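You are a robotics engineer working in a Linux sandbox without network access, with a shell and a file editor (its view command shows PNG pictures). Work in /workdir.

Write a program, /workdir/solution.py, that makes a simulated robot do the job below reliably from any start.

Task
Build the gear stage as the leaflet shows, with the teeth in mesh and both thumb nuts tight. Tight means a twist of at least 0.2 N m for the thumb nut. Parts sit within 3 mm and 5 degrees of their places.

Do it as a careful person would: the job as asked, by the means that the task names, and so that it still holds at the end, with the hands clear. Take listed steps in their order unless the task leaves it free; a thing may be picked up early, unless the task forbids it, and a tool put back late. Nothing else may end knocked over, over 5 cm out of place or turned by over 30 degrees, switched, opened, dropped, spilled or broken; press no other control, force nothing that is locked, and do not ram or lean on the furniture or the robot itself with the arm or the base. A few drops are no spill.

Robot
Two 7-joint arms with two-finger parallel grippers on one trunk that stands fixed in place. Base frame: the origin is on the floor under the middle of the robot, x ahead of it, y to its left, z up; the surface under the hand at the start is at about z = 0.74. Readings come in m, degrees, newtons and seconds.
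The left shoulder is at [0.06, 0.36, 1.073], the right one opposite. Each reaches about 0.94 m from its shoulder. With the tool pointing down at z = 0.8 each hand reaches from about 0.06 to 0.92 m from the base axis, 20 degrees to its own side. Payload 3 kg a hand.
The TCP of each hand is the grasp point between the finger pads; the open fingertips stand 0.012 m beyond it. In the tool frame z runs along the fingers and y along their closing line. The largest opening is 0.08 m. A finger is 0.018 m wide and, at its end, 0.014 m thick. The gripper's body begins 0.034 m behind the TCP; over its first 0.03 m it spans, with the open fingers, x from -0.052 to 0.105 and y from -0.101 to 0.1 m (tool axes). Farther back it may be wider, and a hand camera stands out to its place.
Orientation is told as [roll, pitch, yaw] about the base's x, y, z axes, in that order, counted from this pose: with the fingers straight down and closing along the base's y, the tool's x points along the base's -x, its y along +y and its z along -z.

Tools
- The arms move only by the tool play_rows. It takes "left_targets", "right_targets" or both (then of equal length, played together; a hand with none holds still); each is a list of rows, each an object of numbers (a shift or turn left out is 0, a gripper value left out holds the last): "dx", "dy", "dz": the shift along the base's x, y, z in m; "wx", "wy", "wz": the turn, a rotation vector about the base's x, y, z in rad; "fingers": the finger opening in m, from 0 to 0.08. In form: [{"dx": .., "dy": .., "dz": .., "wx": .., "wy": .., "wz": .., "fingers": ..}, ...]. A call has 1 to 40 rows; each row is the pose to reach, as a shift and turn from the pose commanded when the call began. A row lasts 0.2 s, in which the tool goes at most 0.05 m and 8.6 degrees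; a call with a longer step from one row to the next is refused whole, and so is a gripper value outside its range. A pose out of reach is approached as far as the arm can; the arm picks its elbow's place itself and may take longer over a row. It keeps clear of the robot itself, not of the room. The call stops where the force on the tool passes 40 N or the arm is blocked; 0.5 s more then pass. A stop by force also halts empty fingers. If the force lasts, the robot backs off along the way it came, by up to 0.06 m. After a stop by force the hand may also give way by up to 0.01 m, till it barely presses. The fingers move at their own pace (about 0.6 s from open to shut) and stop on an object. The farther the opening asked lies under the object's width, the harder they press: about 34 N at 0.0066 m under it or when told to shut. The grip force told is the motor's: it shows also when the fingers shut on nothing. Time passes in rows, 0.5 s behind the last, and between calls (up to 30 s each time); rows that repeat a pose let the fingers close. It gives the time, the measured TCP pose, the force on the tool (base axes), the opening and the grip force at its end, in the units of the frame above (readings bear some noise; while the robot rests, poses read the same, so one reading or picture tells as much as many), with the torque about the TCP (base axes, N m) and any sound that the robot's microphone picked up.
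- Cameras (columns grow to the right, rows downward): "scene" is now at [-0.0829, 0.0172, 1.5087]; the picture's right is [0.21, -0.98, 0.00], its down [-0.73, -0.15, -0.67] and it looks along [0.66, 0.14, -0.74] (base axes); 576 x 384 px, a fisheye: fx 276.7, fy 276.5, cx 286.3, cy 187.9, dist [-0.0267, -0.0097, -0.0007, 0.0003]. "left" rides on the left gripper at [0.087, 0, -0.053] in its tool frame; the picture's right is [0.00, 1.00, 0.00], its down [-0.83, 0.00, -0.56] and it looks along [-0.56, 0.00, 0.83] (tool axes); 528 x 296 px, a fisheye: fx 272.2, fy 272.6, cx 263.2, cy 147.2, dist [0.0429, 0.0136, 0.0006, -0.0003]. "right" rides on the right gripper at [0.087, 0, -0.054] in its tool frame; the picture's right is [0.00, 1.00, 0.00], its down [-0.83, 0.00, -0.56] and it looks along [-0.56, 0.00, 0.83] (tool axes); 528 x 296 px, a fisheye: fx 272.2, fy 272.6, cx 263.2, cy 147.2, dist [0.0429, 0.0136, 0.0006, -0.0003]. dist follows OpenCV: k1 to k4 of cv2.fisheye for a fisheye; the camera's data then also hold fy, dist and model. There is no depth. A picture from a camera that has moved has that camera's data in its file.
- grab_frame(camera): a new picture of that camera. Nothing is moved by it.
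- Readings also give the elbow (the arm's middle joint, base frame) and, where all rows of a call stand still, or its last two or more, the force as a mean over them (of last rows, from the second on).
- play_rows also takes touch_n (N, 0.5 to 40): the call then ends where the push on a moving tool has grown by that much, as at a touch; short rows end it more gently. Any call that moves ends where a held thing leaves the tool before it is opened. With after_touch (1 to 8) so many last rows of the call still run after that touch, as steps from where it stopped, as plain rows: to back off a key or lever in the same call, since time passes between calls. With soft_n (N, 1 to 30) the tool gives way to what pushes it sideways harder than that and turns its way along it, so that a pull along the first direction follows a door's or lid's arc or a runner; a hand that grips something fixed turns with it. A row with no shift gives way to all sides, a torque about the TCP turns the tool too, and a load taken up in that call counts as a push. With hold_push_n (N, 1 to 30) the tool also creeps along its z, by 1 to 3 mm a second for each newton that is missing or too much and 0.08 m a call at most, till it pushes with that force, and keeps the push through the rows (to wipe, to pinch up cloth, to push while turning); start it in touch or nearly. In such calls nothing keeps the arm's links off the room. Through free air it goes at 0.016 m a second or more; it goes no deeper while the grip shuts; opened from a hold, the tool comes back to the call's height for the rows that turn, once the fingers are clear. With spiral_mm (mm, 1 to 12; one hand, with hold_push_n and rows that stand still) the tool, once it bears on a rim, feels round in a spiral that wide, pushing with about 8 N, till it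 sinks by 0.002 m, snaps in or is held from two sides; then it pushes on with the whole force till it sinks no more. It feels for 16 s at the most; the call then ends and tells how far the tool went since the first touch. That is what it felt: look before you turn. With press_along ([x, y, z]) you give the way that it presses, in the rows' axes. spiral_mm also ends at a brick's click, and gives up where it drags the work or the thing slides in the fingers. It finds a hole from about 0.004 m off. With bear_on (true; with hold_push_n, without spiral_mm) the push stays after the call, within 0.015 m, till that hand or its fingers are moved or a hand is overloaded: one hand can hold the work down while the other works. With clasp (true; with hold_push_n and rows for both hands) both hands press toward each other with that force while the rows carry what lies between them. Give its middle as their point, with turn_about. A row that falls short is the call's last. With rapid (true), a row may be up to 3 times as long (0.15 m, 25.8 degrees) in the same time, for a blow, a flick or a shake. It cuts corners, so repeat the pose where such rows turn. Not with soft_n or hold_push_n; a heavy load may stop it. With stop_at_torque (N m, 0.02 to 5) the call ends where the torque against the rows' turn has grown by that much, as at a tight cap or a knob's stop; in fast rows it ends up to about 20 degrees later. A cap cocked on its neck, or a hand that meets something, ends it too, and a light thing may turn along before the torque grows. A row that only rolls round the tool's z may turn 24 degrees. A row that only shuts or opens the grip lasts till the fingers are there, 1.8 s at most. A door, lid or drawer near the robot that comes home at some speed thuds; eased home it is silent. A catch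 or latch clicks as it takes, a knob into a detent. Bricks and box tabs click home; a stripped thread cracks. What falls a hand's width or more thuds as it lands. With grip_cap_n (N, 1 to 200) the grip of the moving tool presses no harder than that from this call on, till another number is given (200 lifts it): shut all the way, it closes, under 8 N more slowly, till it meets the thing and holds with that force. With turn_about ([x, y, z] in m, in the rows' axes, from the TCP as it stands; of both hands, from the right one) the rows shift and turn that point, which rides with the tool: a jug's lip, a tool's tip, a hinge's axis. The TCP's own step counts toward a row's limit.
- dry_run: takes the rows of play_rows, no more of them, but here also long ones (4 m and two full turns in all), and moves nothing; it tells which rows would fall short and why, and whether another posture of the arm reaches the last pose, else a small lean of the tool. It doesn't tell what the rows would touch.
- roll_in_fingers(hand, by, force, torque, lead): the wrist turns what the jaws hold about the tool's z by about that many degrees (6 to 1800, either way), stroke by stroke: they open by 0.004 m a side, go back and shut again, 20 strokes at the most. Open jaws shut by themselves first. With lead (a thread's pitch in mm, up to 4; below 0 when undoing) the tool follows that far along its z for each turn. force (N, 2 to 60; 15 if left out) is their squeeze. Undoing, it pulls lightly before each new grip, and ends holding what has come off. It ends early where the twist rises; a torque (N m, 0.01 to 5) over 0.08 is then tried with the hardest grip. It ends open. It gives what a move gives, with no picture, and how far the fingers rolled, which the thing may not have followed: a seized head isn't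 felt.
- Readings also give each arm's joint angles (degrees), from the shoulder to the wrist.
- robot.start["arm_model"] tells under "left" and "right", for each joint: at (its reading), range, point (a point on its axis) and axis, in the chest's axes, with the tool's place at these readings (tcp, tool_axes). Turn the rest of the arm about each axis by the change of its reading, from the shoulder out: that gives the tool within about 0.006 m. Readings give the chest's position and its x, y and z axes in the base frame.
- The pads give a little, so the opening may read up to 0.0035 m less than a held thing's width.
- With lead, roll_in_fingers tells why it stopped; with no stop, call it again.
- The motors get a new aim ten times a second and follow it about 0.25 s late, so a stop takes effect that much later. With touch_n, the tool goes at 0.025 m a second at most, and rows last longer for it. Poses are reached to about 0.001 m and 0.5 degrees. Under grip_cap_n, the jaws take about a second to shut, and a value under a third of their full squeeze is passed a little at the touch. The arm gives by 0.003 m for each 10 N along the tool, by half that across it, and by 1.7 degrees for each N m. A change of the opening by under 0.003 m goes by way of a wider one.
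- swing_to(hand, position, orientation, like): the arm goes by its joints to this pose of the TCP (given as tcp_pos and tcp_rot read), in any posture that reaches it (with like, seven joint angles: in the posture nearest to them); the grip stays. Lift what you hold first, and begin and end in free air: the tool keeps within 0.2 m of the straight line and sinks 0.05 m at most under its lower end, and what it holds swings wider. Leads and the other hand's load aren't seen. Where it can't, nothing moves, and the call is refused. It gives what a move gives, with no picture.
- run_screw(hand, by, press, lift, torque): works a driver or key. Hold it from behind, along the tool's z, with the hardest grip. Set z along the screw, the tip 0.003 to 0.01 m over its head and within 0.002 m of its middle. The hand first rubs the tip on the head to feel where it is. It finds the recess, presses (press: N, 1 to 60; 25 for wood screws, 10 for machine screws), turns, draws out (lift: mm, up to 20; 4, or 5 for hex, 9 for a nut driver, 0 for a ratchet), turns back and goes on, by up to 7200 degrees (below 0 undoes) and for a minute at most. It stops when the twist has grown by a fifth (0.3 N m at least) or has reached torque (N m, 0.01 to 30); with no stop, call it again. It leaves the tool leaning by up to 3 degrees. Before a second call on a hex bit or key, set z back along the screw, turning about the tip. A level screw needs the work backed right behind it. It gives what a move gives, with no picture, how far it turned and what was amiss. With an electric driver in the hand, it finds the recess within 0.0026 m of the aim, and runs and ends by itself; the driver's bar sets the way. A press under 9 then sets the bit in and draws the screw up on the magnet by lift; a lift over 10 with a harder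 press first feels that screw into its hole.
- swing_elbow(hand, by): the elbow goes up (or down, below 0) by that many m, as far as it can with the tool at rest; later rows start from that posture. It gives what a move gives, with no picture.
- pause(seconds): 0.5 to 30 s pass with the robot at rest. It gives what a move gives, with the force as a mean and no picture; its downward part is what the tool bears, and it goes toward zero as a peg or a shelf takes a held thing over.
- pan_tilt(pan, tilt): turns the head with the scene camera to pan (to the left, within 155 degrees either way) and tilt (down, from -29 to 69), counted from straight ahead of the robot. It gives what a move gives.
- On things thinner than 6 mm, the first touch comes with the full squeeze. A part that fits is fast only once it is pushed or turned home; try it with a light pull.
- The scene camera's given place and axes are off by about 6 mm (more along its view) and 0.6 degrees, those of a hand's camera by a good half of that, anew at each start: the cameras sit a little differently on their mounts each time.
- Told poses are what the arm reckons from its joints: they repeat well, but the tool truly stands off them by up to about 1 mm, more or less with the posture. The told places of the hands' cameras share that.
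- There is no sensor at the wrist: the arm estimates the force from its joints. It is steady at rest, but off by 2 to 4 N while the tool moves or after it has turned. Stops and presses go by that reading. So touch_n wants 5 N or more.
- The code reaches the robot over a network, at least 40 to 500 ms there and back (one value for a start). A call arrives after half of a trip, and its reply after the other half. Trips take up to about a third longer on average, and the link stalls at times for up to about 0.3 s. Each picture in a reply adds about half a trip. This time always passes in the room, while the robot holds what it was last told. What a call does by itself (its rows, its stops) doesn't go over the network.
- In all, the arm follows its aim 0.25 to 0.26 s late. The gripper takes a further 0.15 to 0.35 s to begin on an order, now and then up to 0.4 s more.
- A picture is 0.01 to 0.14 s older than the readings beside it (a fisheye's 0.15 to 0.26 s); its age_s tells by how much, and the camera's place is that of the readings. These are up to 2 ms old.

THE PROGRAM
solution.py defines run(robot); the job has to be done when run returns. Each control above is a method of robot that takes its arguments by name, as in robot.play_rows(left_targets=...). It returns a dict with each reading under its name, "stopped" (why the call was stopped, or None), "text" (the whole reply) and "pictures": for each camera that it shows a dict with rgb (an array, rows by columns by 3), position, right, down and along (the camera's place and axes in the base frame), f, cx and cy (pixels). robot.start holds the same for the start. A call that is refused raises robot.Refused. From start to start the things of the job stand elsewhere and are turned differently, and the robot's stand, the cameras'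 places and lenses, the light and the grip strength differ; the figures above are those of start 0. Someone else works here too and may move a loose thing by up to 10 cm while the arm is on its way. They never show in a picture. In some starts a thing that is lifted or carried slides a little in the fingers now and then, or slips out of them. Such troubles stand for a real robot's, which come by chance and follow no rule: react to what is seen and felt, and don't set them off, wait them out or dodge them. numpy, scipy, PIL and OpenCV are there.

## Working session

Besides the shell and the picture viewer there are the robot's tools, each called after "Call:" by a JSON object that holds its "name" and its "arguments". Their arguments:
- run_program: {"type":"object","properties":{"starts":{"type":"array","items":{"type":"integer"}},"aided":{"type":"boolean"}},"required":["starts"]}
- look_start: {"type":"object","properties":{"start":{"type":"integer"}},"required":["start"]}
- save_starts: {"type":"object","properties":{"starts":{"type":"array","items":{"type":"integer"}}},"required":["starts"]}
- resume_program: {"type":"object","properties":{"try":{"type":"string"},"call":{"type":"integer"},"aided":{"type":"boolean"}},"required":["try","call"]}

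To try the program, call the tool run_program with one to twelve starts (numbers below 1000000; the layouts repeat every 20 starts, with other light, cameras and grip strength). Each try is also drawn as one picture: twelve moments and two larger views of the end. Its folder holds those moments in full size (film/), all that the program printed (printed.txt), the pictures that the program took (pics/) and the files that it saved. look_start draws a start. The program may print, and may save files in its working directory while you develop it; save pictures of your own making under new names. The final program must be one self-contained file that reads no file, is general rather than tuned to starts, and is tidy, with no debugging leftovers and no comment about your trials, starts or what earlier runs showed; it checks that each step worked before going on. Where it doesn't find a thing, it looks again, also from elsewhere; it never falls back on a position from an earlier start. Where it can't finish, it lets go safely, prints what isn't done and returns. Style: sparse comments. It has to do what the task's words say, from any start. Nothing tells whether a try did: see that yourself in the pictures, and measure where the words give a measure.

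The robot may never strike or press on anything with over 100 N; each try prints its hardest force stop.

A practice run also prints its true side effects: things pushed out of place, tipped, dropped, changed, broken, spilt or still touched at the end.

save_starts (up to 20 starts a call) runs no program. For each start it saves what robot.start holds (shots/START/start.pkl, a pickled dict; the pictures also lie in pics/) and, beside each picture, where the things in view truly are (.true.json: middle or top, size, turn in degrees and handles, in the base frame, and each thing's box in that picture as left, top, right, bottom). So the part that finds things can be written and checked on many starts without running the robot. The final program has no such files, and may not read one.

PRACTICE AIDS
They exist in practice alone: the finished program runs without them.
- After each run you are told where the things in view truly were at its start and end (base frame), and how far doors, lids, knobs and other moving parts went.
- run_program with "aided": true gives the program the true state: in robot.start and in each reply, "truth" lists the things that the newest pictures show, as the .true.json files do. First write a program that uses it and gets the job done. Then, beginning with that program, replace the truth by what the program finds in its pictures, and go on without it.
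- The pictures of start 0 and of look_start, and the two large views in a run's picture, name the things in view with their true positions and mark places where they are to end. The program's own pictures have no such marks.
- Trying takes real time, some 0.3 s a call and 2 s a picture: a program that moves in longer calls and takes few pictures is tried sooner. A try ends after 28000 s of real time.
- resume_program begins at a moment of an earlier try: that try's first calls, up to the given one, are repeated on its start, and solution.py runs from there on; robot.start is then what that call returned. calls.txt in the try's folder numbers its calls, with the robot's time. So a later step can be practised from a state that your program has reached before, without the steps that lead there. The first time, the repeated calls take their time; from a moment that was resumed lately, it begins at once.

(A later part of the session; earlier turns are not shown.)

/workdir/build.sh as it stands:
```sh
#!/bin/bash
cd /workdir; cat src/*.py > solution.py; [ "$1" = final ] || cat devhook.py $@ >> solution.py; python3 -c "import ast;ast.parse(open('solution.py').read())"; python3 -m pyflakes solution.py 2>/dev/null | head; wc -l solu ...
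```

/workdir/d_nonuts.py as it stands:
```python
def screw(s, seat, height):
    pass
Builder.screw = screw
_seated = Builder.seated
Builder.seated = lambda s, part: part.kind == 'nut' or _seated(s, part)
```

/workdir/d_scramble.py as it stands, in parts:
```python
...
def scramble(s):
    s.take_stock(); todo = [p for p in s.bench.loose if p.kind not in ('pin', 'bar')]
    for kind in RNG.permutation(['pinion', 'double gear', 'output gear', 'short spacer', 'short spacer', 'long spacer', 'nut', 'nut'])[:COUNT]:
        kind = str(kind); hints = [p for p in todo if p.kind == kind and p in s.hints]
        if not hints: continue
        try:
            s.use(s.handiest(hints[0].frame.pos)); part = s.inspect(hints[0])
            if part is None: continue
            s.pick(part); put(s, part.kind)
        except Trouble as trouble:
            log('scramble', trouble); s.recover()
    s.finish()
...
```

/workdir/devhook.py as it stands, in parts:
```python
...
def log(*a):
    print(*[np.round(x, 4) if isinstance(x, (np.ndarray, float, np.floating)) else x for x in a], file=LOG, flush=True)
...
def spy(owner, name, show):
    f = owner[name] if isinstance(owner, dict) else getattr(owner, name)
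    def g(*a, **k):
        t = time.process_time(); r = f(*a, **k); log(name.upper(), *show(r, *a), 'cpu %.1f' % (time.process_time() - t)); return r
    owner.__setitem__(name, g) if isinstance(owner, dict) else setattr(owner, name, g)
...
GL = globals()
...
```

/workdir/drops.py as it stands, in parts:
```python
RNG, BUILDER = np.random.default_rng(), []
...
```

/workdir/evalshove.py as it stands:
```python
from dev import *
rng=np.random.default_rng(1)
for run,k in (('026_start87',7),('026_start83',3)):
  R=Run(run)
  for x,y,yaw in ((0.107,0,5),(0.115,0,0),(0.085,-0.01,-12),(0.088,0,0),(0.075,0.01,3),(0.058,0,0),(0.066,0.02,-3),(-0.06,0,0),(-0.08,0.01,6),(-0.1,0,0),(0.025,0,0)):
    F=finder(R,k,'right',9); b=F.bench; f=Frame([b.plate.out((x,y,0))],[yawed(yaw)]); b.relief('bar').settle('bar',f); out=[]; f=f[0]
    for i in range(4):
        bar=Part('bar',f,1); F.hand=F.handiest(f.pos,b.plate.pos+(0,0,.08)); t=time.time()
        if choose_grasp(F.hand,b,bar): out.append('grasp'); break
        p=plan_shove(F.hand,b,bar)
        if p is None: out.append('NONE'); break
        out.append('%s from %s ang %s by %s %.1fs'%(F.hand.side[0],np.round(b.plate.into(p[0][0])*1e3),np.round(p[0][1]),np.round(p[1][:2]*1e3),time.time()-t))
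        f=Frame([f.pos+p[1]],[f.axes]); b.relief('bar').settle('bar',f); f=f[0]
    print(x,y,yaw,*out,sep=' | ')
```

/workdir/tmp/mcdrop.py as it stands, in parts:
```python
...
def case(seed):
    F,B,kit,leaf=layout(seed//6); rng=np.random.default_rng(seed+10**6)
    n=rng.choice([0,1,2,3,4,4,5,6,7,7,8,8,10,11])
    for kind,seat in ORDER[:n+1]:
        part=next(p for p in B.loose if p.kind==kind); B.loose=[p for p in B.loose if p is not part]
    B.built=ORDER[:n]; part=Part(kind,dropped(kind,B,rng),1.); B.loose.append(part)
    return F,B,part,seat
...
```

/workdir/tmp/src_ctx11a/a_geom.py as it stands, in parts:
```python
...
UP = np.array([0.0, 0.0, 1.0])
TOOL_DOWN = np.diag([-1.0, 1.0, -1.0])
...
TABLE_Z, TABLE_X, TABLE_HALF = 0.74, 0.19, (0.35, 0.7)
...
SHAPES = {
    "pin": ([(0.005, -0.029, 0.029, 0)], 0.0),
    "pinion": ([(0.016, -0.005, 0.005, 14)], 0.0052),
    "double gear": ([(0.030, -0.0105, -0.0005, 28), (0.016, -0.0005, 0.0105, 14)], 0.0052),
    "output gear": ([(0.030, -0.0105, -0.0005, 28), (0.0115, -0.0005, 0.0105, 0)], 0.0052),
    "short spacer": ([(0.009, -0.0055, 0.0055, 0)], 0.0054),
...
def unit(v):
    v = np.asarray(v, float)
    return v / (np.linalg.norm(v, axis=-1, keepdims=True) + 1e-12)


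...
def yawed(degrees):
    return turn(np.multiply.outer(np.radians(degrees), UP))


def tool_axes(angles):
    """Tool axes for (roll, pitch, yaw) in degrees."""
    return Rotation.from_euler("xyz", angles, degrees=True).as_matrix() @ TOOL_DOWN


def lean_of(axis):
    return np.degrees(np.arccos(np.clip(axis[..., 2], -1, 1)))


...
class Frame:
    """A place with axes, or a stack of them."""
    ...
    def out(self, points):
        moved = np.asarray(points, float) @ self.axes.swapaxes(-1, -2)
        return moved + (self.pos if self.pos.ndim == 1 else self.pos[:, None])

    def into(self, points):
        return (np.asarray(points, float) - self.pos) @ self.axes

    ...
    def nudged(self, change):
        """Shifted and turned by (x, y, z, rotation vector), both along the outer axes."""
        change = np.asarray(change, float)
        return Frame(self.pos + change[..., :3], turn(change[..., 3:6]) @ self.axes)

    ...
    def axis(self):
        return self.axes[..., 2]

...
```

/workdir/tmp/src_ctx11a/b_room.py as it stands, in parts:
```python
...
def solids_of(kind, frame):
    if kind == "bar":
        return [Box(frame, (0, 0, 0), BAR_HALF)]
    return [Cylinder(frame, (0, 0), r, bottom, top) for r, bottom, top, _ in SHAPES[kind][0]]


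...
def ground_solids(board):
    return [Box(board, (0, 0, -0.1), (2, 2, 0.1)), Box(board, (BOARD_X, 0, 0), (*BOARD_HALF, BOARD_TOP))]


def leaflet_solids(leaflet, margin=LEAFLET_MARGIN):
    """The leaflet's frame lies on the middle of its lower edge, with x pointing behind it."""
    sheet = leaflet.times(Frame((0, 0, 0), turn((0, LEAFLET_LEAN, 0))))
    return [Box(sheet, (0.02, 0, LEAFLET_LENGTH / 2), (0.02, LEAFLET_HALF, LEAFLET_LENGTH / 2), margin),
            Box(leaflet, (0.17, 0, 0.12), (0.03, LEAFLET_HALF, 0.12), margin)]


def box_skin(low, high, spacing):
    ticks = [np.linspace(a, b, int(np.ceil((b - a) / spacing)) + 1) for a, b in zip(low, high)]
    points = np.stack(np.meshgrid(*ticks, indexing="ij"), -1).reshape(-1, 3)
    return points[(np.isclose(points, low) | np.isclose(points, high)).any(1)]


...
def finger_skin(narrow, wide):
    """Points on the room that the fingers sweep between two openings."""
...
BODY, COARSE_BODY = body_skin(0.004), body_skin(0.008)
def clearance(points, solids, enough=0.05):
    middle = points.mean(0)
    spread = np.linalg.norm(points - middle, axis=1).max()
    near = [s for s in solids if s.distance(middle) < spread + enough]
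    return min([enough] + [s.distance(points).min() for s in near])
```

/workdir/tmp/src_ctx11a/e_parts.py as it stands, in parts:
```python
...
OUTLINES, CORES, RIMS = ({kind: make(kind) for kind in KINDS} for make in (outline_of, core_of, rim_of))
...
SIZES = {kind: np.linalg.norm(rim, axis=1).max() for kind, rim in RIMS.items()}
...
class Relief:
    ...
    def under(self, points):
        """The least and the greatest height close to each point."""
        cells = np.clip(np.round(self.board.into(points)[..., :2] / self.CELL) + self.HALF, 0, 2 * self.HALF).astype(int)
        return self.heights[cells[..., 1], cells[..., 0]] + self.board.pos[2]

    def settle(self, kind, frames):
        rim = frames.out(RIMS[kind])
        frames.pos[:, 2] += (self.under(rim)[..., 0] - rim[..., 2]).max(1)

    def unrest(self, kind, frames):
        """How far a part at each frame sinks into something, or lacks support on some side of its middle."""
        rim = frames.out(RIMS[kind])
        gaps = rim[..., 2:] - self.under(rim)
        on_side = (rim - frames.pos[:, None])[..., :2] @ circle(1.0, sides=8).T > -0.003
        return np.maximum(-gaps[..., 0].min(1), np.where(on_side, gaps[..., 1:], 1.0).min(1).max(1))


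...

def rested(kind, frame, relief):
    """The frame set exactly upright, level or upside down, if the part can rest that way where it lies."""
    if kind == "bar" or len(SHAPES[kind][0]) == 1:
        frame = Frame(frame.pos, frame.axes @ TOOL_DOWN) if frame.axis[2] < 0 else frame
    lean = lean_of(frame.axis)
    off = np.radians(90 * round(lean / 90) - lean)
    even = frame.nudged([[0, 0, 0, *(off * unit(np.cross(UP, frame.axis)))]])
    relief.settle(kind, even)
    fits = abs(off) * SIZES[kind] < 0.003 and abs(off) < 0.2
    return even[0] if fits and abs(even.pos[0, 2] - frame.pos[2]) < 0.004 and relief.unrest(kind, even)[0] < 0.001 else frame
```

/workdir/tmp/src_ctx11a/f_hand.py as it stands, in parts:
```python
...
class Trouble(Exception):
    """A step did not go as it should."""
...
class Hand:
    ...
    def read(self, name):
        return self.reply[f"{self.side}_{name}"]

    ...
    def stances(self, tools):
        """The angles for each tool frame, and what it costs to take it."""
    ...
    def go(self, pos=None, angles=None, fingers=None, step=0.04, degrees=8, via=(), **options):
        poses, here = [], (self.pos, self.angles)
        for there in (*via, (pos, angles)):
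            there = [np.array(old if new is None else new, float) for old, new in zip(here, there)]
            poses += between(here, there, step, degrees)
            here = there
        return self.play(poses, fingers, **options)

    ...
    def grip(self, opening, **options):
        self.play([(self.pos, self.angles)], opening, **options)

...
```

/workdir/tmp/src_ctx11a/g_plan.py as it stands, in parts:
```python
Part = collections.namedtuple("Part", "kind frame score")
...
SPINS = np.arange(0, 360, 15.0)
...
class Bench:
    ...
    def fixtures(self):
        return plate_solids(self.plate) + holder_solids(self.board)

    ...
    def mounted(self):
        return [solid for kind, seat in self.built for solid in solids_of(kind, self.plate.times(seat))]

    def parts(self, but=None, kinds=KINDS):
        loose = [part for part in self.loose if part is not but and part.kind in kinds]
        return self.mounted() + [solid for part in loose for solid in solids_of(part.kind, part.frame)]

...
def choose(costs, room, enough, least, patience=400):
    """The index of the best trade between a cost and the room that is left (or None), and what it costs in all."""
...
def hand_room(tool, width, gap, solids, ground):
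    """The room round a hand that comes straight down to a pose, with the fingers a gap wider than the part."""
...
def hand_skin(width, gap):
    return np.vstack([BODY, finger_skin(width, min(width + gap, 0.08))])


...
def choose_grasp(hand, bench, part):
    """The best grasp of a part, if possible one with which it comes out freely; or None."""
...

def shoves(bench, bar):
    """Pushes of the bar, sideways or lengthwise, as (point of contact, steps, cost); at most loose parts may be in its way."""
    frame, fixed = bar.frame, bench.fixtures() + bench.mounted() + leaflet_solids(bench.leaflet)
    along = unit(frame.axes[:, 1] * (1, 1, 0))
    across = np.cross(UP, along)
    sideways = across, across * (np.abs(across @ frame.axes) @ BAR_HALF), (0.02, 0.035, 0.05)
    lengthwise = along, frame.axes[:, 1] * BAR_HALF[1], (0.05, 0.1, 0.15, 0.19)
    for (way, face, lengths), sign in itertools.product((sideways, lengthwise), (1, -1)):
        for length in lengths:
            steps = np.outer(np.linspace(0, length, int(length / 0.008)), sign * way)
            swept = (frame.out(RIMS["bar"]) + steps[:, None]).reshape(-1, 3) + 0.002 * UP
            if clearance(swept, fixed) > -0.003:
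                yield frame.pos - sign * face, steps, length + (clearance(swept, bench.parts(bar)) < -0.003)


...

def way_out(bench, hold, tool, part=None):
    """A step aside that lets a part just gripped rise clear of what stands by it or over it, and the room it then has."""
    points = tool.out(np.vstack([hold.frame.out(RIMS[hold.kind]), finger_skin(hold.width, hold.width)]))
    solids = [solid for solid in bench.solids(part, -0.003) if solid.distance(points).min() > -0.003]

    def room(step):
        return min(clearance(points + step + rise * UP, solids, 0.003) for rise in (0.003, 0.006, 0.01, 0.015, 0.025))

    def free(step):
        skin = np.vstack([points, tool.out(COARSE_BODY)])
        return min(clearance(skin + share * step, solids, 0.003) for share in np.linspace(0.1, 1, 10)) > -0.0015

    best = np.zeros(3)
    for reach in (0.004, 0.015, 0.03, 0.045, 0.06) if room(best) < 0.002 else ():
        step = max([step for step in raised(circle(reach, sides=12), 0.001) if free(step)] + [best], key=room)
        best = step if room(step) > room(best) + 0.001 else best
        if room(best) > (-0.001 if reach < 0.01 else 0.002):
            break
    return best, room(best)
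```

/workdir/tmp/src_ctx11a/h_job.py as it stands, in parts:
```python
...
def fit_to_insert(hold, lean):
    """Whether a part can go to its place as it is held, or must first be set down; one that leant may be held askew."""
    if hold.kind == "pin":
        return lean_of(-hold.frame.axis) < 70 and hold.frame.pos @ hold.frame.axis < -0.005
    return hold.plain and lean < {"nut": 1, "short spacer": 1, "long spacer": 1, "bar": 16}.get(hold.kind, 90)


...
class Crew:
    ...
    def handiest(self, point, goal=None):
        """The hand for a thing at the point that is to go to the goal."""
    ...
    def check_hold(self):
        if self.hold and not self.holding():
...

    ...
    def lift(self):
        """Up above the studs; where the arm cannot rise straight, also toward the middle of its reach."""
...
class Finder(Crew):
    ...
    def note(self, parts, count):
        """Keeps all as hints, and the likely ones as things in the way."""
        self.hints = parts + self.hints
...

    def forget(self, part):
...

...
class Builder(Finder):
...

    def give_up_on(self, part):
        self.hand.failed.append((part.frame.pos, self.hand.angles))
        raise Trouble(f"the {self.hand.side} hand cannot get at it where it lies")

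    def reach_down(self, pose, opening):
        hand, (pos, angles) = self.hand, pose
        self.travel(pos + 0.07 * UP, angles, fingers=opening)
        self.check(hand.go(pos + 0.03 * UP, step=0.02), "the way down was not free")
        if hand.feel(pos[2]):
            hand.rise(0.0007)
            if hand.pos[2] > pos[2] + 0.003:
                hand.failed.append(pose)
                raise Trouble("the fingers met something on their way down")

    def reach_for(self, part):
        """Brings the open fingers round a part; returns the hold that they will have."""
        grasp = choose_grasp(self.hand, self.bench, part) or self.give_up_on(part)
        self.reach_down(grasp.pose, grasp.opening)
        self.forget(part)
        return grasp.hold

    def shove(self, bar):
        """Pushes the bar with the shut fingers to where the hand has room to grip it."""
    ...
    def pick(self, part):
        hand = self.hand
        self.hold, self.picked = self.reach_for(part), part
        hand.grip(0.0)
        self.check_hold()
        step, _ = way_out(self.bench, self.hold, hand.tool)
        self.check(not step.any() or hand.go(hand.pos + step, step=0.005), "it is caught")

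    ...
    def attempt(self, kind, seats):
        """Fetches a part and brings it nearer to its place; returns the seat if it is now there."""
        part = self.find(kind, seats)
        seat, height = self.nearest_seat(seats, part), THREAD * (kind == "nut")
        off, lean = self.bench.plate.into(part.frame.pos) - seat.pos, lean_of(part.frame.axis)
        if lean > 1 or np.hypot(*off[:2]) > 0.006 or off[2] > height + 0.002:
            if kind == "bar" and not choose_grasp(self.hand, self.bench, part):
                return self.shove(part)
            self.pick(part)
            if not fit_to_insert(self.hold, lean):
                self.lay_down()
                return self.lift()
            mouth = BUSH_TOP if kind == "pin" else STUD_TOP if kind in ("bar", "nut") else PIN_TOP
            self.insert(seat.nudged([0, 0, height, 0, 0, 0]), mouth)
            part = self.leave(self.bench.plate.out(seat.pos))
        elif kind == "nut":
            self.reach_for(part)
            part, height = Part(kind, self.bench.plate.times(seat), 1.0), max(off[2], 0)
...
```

```bash
cd /workdir; python3 - <<'E'
p='src/g_plan.py'; s=open(p).read()
a=s.index('def shoves(bench, bar)'); b=s.index('def way_out(')
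new='''def shoves(bench, part):
    """Pushes of a part as (the points of it that lie hindmost, steps, cost); at most loose parts may be in its way."""
    rim, loose = part.frame.out(RIMS[part.kind]), bench.parts()
    fixed = ground_solids(bench.board)[1:] + bench.fixtures() + bench.mounted() + leaflet_solids(bench.leaflet)
    least = min(clearance(rim + 0.002 * UP, fixed), 0) - 0.003
    headings = part.frame.yaw + SPINS[::6] if part.kind == "bar" else np.add.outer((0, bench.leaflet.yaw), SPINS[::2]).ravel()
    for way in yawed(headings)[..., 0]:
        hindmost = rim[rim @ way < (rim @ way).min() + 0.006]
        for length in (0.05, 0.1, 0.15, 0.19) if np.ptp(rim @ way) > 0.1 else (0.02, 0.035, 0.05):
            steps = np.outer(np.linspace(0, length, int(length / 0.008) + 1), way)
            swept = (rim + steps[:, None]).reshape(-1, 3) + 0.002 * UP
            brink = TABLE_HALF[0] - np.abs(bench.board.into(rim + steps[-1])[:, 0] - TABLE_X).max()
            cramped = max(0.03 - clearance(swept[-len(rim):] + 0.002 * UP, fixed[1:] + loose), 0) + max(0.06 - brink, 0)
            if clearance(swept, fixed) > least and brink > 0.015:
                yield hindmost, steps, length + 20 * cramped + (clearance(swept, loose) < least)


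def pushing_pose(hand, bench, relief, hindmost, steps):
    """The best pose from which the shut fingers can push these points along the steps (or None), and its cost."""
    way, places, turns, costs = unit(steps[-1]), [], [], []
    tips = box_skin((-0.009, -0.0145, 0.012), (0.009, 0.0145, 0.012), 0.003)
    for yaw, pitch, aside in itertools.product(SPINS[::6], (0, 12, 24, -12), (0, 0.008, -0.008)):
        axes = tool_axes((0, pitch, np.degrees(np.arctan2(way[1], way[0])) + yaw))
        ends = tips @ axes.T
        pos = (hindmost.mean(0) - ends.mean(0)) + aside * np.cross(UP, way)
        pos -= (((pos + ends) @ way).max() + 0.003 - (hindmost @ way).min()) * way
        height = max(relief.under(pos + ends + steps[:, None])[..., 1].max() + 0.0015, hindmost[:, 2].min())
        places.append((*pos[:2], height - ends[:, 2].min()))
        turns.append(axes)
        costs.append(abs(pitch) / 100 + 20 * abs(aside) if height < hindmost[:, 2].max() - 0.003 else np.inf)
    tools, solids = Frame(places, turns), bench.solids()
    angles, strains = hand.stances(tools)

    def room(i):
        down, skin = hand_room(tools[i], 0.0, 0.0, solids, ground_solids(bench.board)), tools[i].out(hand_skin(0.0, 0.0))
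        return down if down < 0 else min(down, *(clearance(skin + step, solids, 0.01) for step in steps))

    best, cost = choose(strains + costs, room, 0.005, 0.001)
    return None if best is None else (tools.pos[best], angles[best]), cost


def plan_shove(hand, bench, part):
    """For a part that cannot be gripped where it lies: a pose of the shut fingers next to it and a push into the open; or None."""
    bench, plans = copy.copy(bench), []
    bench.loose = [other for other in bench.loose if other is not part]
    relief = bench.relief("bar")
    for hindmost, steps, cost in shoves(bench, part):
        pose, strain = pushing_pose(hand, bench, relief, hindmost, steps)
        plans += [(cost + strain, pose, steps[-1])] if pose else []
    level = yawed(part.frame.yaw) if part.kind == "bar" else levelled(part.frame).axes
    for _, pose, push in sorted(plans, key=lambda plan: plan[0])[:10]:
        there = Frame([part.frame.pos + push], [level])
        relief.settle(part.kind, there)
        if choose_grasp(hand, bench, part._replace(frame=there[0])):
            return pose, push
    return min(plans, key=lambda plan: plan[0] - 7 * np.linalg.norm(plan[2]))[1:] if plans else None


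'''
s=s[:a]+new+s[b:]; open(p,'w').write(s)

p='src/e_parts.py'; s=open(p).read()
a=s.index('def rested(')
new='''def levelled(frame):
    """The frame tipped till its axis is upright, level or upside down, whichever is nearest."""
    lean = lean_of(frame.axis)
    return frame.nudged([0, 0, 0, *(np.radians(90 * round(lean / 90) - lean) * unit(np.cross(UP, frame.axis)))])


def rested(kind, frame, relief):
    """The frame levelled, if the part can rest that way where it lies."""
    if kind == "bar" or len(SHAPES[kind][0]) == 1:
        frame = Frame(frame.pos, frame.axes @ TOOL_DOWN) if frame.axis[2] < 0 else frame
    even = levelled(frame)[None]
    off = np.linalg.norm(even.axis - frame.axis)
    relief.settle(kind, even)
    fits = off * SIZES[kind] < 0.003 and off < 0.2
    return even[0] if fits and abs(even.pos[0, 2] - frame.pos[2]) < 0.004 and relief.unrest(kind, even)[0] < 0.001 else frame
'''
s=s[:a]+new; open(p,'w').write(s)

p='src/h_job.py'; s=open(p).read()
a=s.index('    def give_up_on'); b=s.index('    def reach_down')
s=s[:a]+s[b:]
a=s.index('    def reach_for'); b=s.index('        hand.grip(0.0)\n        self.check_hold()')
new='''    def shove(self, part):
        """Pushes a part with the shut fingers to where the hand has room to grip it."""
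        hand, plan = self.hand, plan_shove(self.hand, self.bench, part)
        if plan is None:
            hand.failed.append((part.frame.pos, hand.angles))
            raise Trouble(f"the {hand.side} hand cannot get at it where it lies")
        pose, push = plan
        self.reach_down(pose, 0.0)
        start, gap = hand.pos, 0.003 * unit(push)
        if not hand.go(start + gap + push, step=0.005, touch_n=12):
            hand.failed.append(pose)
        hand.go(hand.pos - gap)
        there = part.frame.nudged([*(hand.pos - start), 0, 0, 0])
        swept = np.linspace(part.frame.out(RIMS[part.kind]), there.out(RIMS[part.kind]), 20).reshape(-1, 3)
        for other in [other for other in self.bench.loose if clearance(swept, solids_of(other.kind, other.frame)) < 0] + [part]:
            self.forget(other)
        self.note([part._replace(frame=there)], 1)
        self.lift()

    def reach_for(self, part, grasp):
        self.reach_down(grasp.pose, grasp.opening)
        self.forget(part)

    def pick(self, part, grasp):
        hand = self.hand
        self.reach_for(part, grasp)
        self.hold, self.picked = grasp.hold, part
'''
s=s[:a]+new+s[b:]
old=s[s.index('        if lean > 1 or np.hypot(*off[:2]) > 0.006'):s.index('            if not fit_to_insert(self.hold, lean):')]
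new='''        astray = lean > 1 or np.hypot(*off[:2]) > 0.006 or off[2] > height + 0.002
        grasp = choose_grasp(self.hand, self.bench, part) if astray or kind == "nut" else None
        if astray:
            if grasp is None:
                return self.shove(part)
            self.pick(part, grasp)
'''
s=s.replace(old,new)
open(p,'w').write(s)
E
sed -n '/def attempt/,/def recover/p' src/h_job.py
```

```text
    def attempt(self, kind, seats):
        """Fetches a part and brings it nearer to its place; returns the seat if it is now there."""
        part = self.find(kind, seats)
        seat, height = self.nearest_seat(seats, part), THREAD * (kind == "nut")
        off, lean = self.bench.plate.into(part.frame.pos) - seat.pos, lean_of(part.frame.axis)
        astray = lean > 1 or np.hypot(*off[:2]) > 0.006 or off[2] > height + 0.002
        grasp = choose_grasp(self.hand, self.bench, part) if astray or kind == "nut" else None
        if astray:
            if grasp is None:
                return self.shove(part)
            self.pick(part, grasp)
            if not fit_to_insert(self.hold, lean):
                self.lay_down()
                return self.lift()
            mouth = BUSH_TOP if kind == "pin" else STUD_TOP if kind in ("bar", "nut") else PIN_TOP
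            self.insert(seat.nudged([0, 0, height, 0, 0, 0]), mouth)
            part = self.leave(self.bench.plate.out(seat.pos))
        elif kind == "nut":
            self.reach_for(part)
            part, height = Part(kind, self.bench.plate.times(seat), 1.0), max(off[2], 0)
            self.note([part], 1)
        if kind == "nut":
            self.screw(seat, height)
        self.lift()
        if kind == "nut":
            # The twist can shift the plate.
            self.find_plate()
            self.forget(part)
            part = part._replace(frame=self.bench.plate.times(seat))
            self.note([part], 1)
        if not self.seated(part):
            raise Trouble("it is not seen in its place")
        self.forget(part)
        return seat

    def recover(self):
```

```bash
cd /workdir; python3 - <<'E'
p='src/h_job.py'; s=open(p).read()
s=s.replace('''    def reach_down(self''','''    def give_up_on(self, part):
        self.hand.failed.append((part.frame.pos, self.hand.angles))
        raise Trouble(f"the {self.hand.side} hand cannot get at it where it lies")

    def reach_down(self''')
old=s[s.index('        hand, plan = self.hand, plan_shove'):s.index('        self.reach_down(pose, 0.0)')]
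s=s.replace(old,'''        hand = self.hand
        pose, push = plan_shove(hand, self.bench, part) or self.give_up_on(part)
''')
old=s[s.index('        astray = lean > 1'):s.index('            if grasp is None:\n                return self.shove')]
s=s.replace(old,'''        if lean > 1 or np.hypot(*off[:2]) > 0.006 or off[2] > height + 0.002:
            grasp = choose_grasp(self.hand, self.bench, part)
''')
s=s.replace("            self.reach_for(part)\n","            self.reach_for(part, choose_grasp(self.hand, self.bench, part) or self.give_up_on(part))\n")
open(p,'w').write(s)
p='src/g_plan.py'; s=open(p).read()
a=s.index('def shoves(bench, part)'); b=s.index('def pushing_pose(')
new='''def shoves(bench, part):
    """Pushes of a part as (the points of it that lie hindmost, steps, cost); at most loose parts may be in its way."""
    rim, loose = part.frame.out(RIMS[part.kind]), bench.parts()
    fixed = bench.fixtures() + bench.mounted() + leaflet_solids(bench.leaflet, 0.002)
    headings = part.frame.yaw + SPINS[::6] if part.kind == "bar" else np.add.outer((0, bench.leaflet.yaw), SPINS[::2]).ravel()
    for way in yawed(headings)[..., 0]:
        hindmost = rim[rim @ way < (rim @ way).min() + 0.006]
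        for length in (0.05, 0.1, 0.15, 0.19) if np.ptp(rim @ way) > 0.1 else (0.02, 0.035, 0.05):
            steps = np.outer(np.linspace(0, length, int(length / 0.005)), way)
            swept = (np.vstack([part.frame.pos, rim]) + steps[:, None]).reshape(-1, 3) + 0.002 * UP
            brink = TABLE_HALF[0] - np.abs(bench.board.into(rim + steps[-1])[:, 0] - TABLE_X).max()
            cramped = 0.03 - clearance(rim + steps[-1], fixed + loose, 0.03) + max(0.06 - brink, 0)
            if clearance(swept, fixed + ground_solids(bench.board)) > -0.003 and brink > 0.015:
                yield hindmost, steps, length + 20 * cramped + (clearance(swept, loose) < -0.003)


'''
s=s[:a]+new+s[b:]; open(p,'w').write(s)
E
sed -i 's/s.pick(part); put/s.pick(part, choose_grasp(s.hand, s.bench, part) or s.give_up_on(part)); put/' d_scramble.py
cat > tmp/mcshove.py <<'E'
from mcdrop import *
for seed in map(int,sys.argv[1:]):
    F,B,part,seat=case(seed); kind=part.kind; out=[]; t=time.process_time(); start=np.round(B.board.into(part.frame.pos)*1e3).astype(int)
    for n in range(4):
        hand=F.hand=F.handiest(part.frame.pos,B.plate.out(seat.pos))
        if n and choose_grasp(hand,B,part): out.append('GRASP'); break
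        p=plan_shove(hand,B,part)
        if p is None:
            out.append(hand.side[0]+' none'); hand.failed+=[(part.frame.pos,hand.angles)]*3
            if len(out)>1 and 'none' in out[-2]: break
            continue
        out.append('%s z%.0f ang %s by %s'%(hand.side[0],(p[0][0][2]-.74)*1e3,np.round(p[0][1][1:]).astype(int),np.round(p[1][:2]*1e3).astype(int)))
        f=Frame([part.frame.pos+p[1]],[levelled(part.frame).axes]); B.loose.pop(); B.relief('bar').settle(kind,f); part=Part(kind,f[0],1.); B.loose.append(part)
    print(seed,kind,start,*out,'%.0fs'%(time.process_time()-t),sep=' | ',flush=True)
E
export PYTHONPATH=$PYTHONPATH:.:tmp OMP_NUM_THREADS=1
(timeout 570 python3 tmp/mcshove.py $(grep FAIL tmp/drop_a.txt | cut -d' ' -f1 | grep -vw "67\|73") > tmp/sh_a.txt 2>&1 & (timeout 200 python3 evalshove.py > tmp/shove_new.txt 2>&1; timeout 370 python3 tmp/mcshove.py $(grep FAIL tmp/drop_b.txt | cut -d' ' -f1| grep -vw "346\|557") > tmp/sh_b.txt 2>&1); wait); head -11 tmp/shove_new.txt; cat tmp/sh_a.txt tmp/sh_b.txt
```

```text
5 | long spacer | [-12  72  32] | l none | r none | 1s
13 | long spacer | [   1 -122   18] | r z25 ang [ 12 -90] by [-50   0] | GRASP | 16s
48 | short spacer | [-100 -218    9] | r z24 ang [ 12 -12] by [ 4 20] | GRASP | 9s
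72 | short spacer | [-24  29  29] | r none | l none | 1s
76 | nut | [-39 -42  36] | r z39 ang [-12   0] by [20  0] | GRASP | 7s
109 | short spacer | [ 23 118  18] | l z25 ang [-12 -82] by [-20  -3] | GRASP | 6s
122 | short spacer | [-15 -28  32] | r none | l none | 5s
127 | short spacer | [ 162 -212   14] | r none | l none | 1s
134 | double gear | [ 210 -217   16] | r z24 ang [-12  79] by [34 -7] | GRASP | 68s
141 | short spacer | [-101  237    9] | r z22 ang [0 5] by [  4 -50] | GRASP | 2s
152 | short spacer | [ 92 336   9] | l z22 ang [0 0] by [ 0 20] | GRASP | 1s
194 | pin | [-27 120  14] | r z24 ang [-12   3] by [-2 50] | GRASP | 3s
216 | long spacer | [-21  55  32] | l z39 ang [  24 -210] by [10 17] | GRASP | 28s
227 | pin | [ 214 -202    5] | r z15 ang [-12   6] by [-2 20] | GRASP | 7s
273 | pin | [  13 -330    5] | r z13 ang [ 0 91] by [-20   0] | GRASP | 3s
283 | short spacer | [ -9 -75  32] | l none | r none | 6s
287 | pin | [200 -79   5] | l z13 ang [0 9] by [-3 20] | GRASP | 6s
310 | short spacer | [ -28 -203   14] | l none | r none | 4s
312 | long spacer | [-104  251    9] | l z13 ang [0 0] by [ 0 50] | GRASP | 19s
344 | long spacer | [ 255 -100    9] | r z16 ang [-12  -1] by [ -1 -50] | r z16 ang [-12  -1] by [ -1 -50] | r z16 ang [-12  -1] by [ -1 -35] | GRASP | 338s
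```

```bash
cd /workdir; python3 - <<'E'
p='src/g_plan.py'; s=open(p).read()
a=s.index('def shoves(bench, part)'); b=s.index('def way_out(')
new='''def shoves(bench, relief, part):
    """Pushes of a part as (cost, the points of it that lie hindmost, steps); at most loose parts may be in its way."""
    rim, loose = part.frame.out(RIMS[part.kind]), bench.parts()
    fixed = bench.fixtures() + bench.mounted() + leaflet_solids(bench.leaflet, 0.002)
    headings = part.frame.yaw + SPINS[::6] if part.kind == "bar" else np.add.outer((0, bench.leaflet.yaw), SPINS[::2]).ravel()
    for way in yawed(headings)[..., 0]:
        hindmost = rim[rim @ way < (rim @ way).min() + 0.006]
        for length in (0.05, 0.1, 0.15, 0.19) if np.ptp(rim @ way) > 0.1 else (0.02, 0.035, 0.05):
            steps, end = np.outer(np.linspace(0, length, int(length / 0.005)), way), rim + length * way
            swept = (np.vstack([part.frame.pos, rim]) + steps[:, None]).reshape(-1, 3) + 0.002 * UP
            brink = TABLE_HALF[0] - np.abs(bench.board.into(end)[:, 0] - TABLE_X).max()
            cramped = 0.03 - clearance(end, fixed + loose, 0.03) + max(0.06 - brink, 0)
            covered = (relief.under(end)[:, 0] > end[:, 2] + 0.005).any()
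            if clearance(swept, fixed + ground_solids(bench.board)) > -0.003 and brink > 0.015 and not covered:
                yield length + 20 * cramped + (clearance(swept, loose) < -0.003), hindmost, steps


def pushing_pose(hand, bench, relief, hindmost, steps):
    """The best pose from which the shut fingers can push these points along the steps (or None), and its cost."""
    way, places, turns, costs = unit(steps[-1]), [], [], []
    tips = box_skin((-0.009, -0.0145, 0.012), (0.009, 0.0145, 0.012), 0.003)
    for yaw, pitch, aside in itertools.product(SPINS[::6], (0, 12, 24, -12), (0, 0.008, -0.008)):
        axes = tool_axes((0, pitch, np.degrees(np.arctan2(way[1], way[0])) + yaw))
        ends = tips @ axes.T
        pos = hindmost.mean(0) - ends.mean(0) + aside * np.cross(UP, way)
        pos -= (((pos + ends) @ way).max() + 0.003 - (hindmost @ way).min()) * way
        height = max(relief.under(pos + ends + steps[:, None])[..., 1].max() + 0.0015, hindmost[:, 2].min())
        places.append((*pos[:2], height - ends[:, 2].min()))
        turns.append(axes)
        costs.append(abs(pitch) / 100 + 20 * abs(aside) if height < hindmost[:, 2].max() - 0.003 else np.inf)
    tools, solids = Frame(places, turns), bench.solids()
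    angles, strains = hand.stances(tools)
    skin = np.vstack([COARSE_BODY, finger_skin(0.0, 0.0)])

    def room(i):
        down = hand_room(tools[i], 0.0, 0.0, solids, ground_solids(bench.board))
        return down if down < 0 else min(down, *(clearance(tools[i].out(skin) + step, solids, 0.01) for step in steps[::-2]))

    best, cost = choose(strains + costs, room, 0.005, 0.001)
    return None if best is None else (tools.pos[best], angles[best]), cost


def plan_shove(hand, bench, part):
    """For a part that cannot be gripped where it lies: a pose of the shut fingers next to it and a push into the open; or None."""
    bench, plans = copy.copy(bench), []
    bench.loose = [other for other in bench.loose if other is not part]
    relief = bench.relief("bar")
    for cost, hindmost, steps in shoves(bench, relief, part):
        pose, strain = pushing_pose(hand, bench, relief, hindmost, steps)
        plans += [(cost + strain, pose, steps[-1])] if pose else []
    level = yawed(part.frame.yaw) if part.kind == "bar" else levelled(part.frame).axes
    for _, pose, push in sorted(plans, key=lambda plan: plan[0])[:6]:
        there = Frame([part.frame.pos + push], [level])
        relief.settle(part.kind, there)
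        if choose_grasp(hand, bench, part._replace(frame=there[0])):
            return pose, push
    return min(plans, key=lambda plan: plan[0] - 7 * np.linalg.norm(plan[2]))[1:] if plans else None


'''
s=s[:a]+new+s[b:]; open(p,'w').write(s)
E
export PYTHONPATH=$PYTHONPATH:.:tmp OMP_NUM_THREADS=1
(timeout 400 python3 -u evalshove.py > tmp/shove_new.txt 2>&1 & timeout 400 python3 tmp/mcshove.py 76 13 365 380 397 403 437 451 458 500 545 554 584 587 352 > tmp/sh_b.txt 2>&1; wait); head -22 tmp/shove_new.txt; cat tmp/sh_b.txt
```

```text
0.107 | 0 | 5 | r from [84. -2. 35.] ang [ 0. 12.  5.] by [20.  2.] 14.4s | grasp
0.115 | 0 | 0 | grasp
0.085 | -0.01 | -12 | r from [62. -5. 35.] ang [  0.  12. -12.] by [34. -7.] 8.6s | grasp
0.088 | 0 | 0 | r from [  88. -123.   22.] ang [  0.   0. 180.] by [  0. 190.] 3.7s | grasp
0.075 | 0.01 | 3 | r from [  82. -113.   22.] ang [  0.   0. 183.] by [ -5. 100.] 4.5s | grasp
0.058 | 0 | 0 | r from [  61. -123.   24.] ang [-0. 12. -0.] by [  0. 150.] 2.7s | grasp
0.066 | 0.02 | -3 | r from [  62. -103.   24.] ang [ 0. 12. -3.] by [  5. 100.] 2.7s | grasp
-0.06 | 0 | 0 | r from [ -62. -124.   24.] ang [  0. -12.  -0.] by [  0. 150.] 1.7s | grasp
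-0.08 | 0.01 | 6 | r from [-93. 133.  22.] ang [0. 0. 6.] by [  16. -149.] 1.1s | grasp
-0.1 | 0 | 0 | r from [-100.  123.   22.] ang [ 0.  0. -0.] by [  -0. -150.] 1.1s | grasp
0.025 | 0 | 0 | grasp
0.107 | 0 | 5 | r from [84. -2. 35.] ang [ 0. 12.  5.] by [20.  2.] 16.5s | grasp
0.115 | 0 | 0 | grasp
0.085 | -0.01 | -12 | r from [62. -5. 35.] ang [  0.  12. -12.] by [34. -7.] 8.8s | grasp
0.088 | 0 | 0 | r from [  88. -123.   22.] ang [  0.   0. 180.] by [  0. 190.] 3.6s | grasp
0.075 | 0.01 | 3 | r from [  82. -113.   22.] ang [  0.   0. 183.] by [ -5. 100.] 4.6s | grasp
0.058 | 0 | 0 | r from [  61. -123.   24.] ang [-0. 12. -0.] by [  0. 150.] 2.7s | grasp
0.066 | 0.02 | -3 | r from [  63. -103.   24.] ang [ 0. 12. -3.] by [  5. 100.] 2.3s | grasp
-0.06 | 0 | 0 | r from [-63. 123.  24.] ang [  0. -12.  -0.] by [  -0. -150.] 2.8s | grasp
-0.08 | 0.01 | 6 | r from [-93. 133.  22.] ang [0. 0. 6.] by [  16. -149.] 1.0s | grasp
-0.1 | 0 | 0 | r from [-100.  123.   22.] ang [ 0.  0. -0.] by [  -0. -150.] 1.0s | grasp
0.025 | 0 | 0 | grasp
76 | nut | [-39 -42  36] | r z39 ang [-12   0] by [  0 -50] | GRASP | 41s
13 | long spacer | [   1 -122   18] | r z25 ang [ 12 -90] by [-50   0] | GRASP | 13s
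365 | pin | [ 145 -104   14] | r none | l none | 2s
380 | short spacer | [129 194  18] | l none | r none | 4s
397 | pin | [ 202 -228    5] | r z15 ang [-12   0] by [  0 -50] | GRASP | 3s
403 | pin | [ 249 -283    5] | r none | r none | 16s
437 | pin | [132  20  14] | l none | r none | 2s
451 | pin | [-104  114    5] | l z13 ang [ 0 18] by [-6 19] | GRASP | 1s
458 | pin | [227  88   5] | l z15 ang [-12  30] by [-17  30] | GRASP | 22s
500 | long spacer | [205 -83   9] | r z22 ang [  0 -16] by [10 34] | GRASP | 5s
545 | short spacer | [ 199 -190    9] | r z22 ang [0 0] by [20  0] | GRASP | 2s
554 | pin | [146 -29  14] | l z22 ang [0 0] by [ 0 50] | l z22 ang [0 0] by [-20   0] | l none | r none | 56s
584 | pin | [133  -2  14] | l none | r none | 6s
587 | pin | [202  75   5] | l z13 ang [0 0] by [  0 -50] | l z13 ang [0 0] by [  0 -50] | l z13 ang [0 0] by [  0 -50] | l z13 ang [0 0] by [  0 -50] | 12s
352 | short spacer | [192 -40  10] | r z24 ang [-12   0] by [  0 -50] | GRASP | 5s
```

```bash
cd /workdir; cat > d_shove.py <<'E'

DROP, CHANCE = {'pin': 1, 'pinion': 1, 'short spacer': 2, 'long spacer': 1, 'nut': 1, 'bar': 2, 'double gear': 1}, 0.8
SPACING = lambda: RNG.choice([0.01, 0.02, 0.03])
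spy(GL, 'plan_shove', lambda r, h, b, p: (h.side, p.kind, b.plate.into(p.frame.pos), 'lean %.0f' % lean_of(p.frame.axis)) + ((b.plate.into(r[0][0]), r[0][1], r[1]) if r else (None,)))
FORCE, _seen = [], dict(DROP)
_choose = choose_grasp
def choose_grasp(hand, bench, part):
    if _seen.get(part.kind, 0) > DROP.get(part.kind, 0) and part.kind != 'bar':
        _seen[part.kind] = DROP[part.kind]
        log('FORCED SHOVE', part.kind); return None
    return _choose(hand, bench, part)
E
./build.sh d_shove.py drops.py d_nonuts.py
```

```text
2030 solution.py
```

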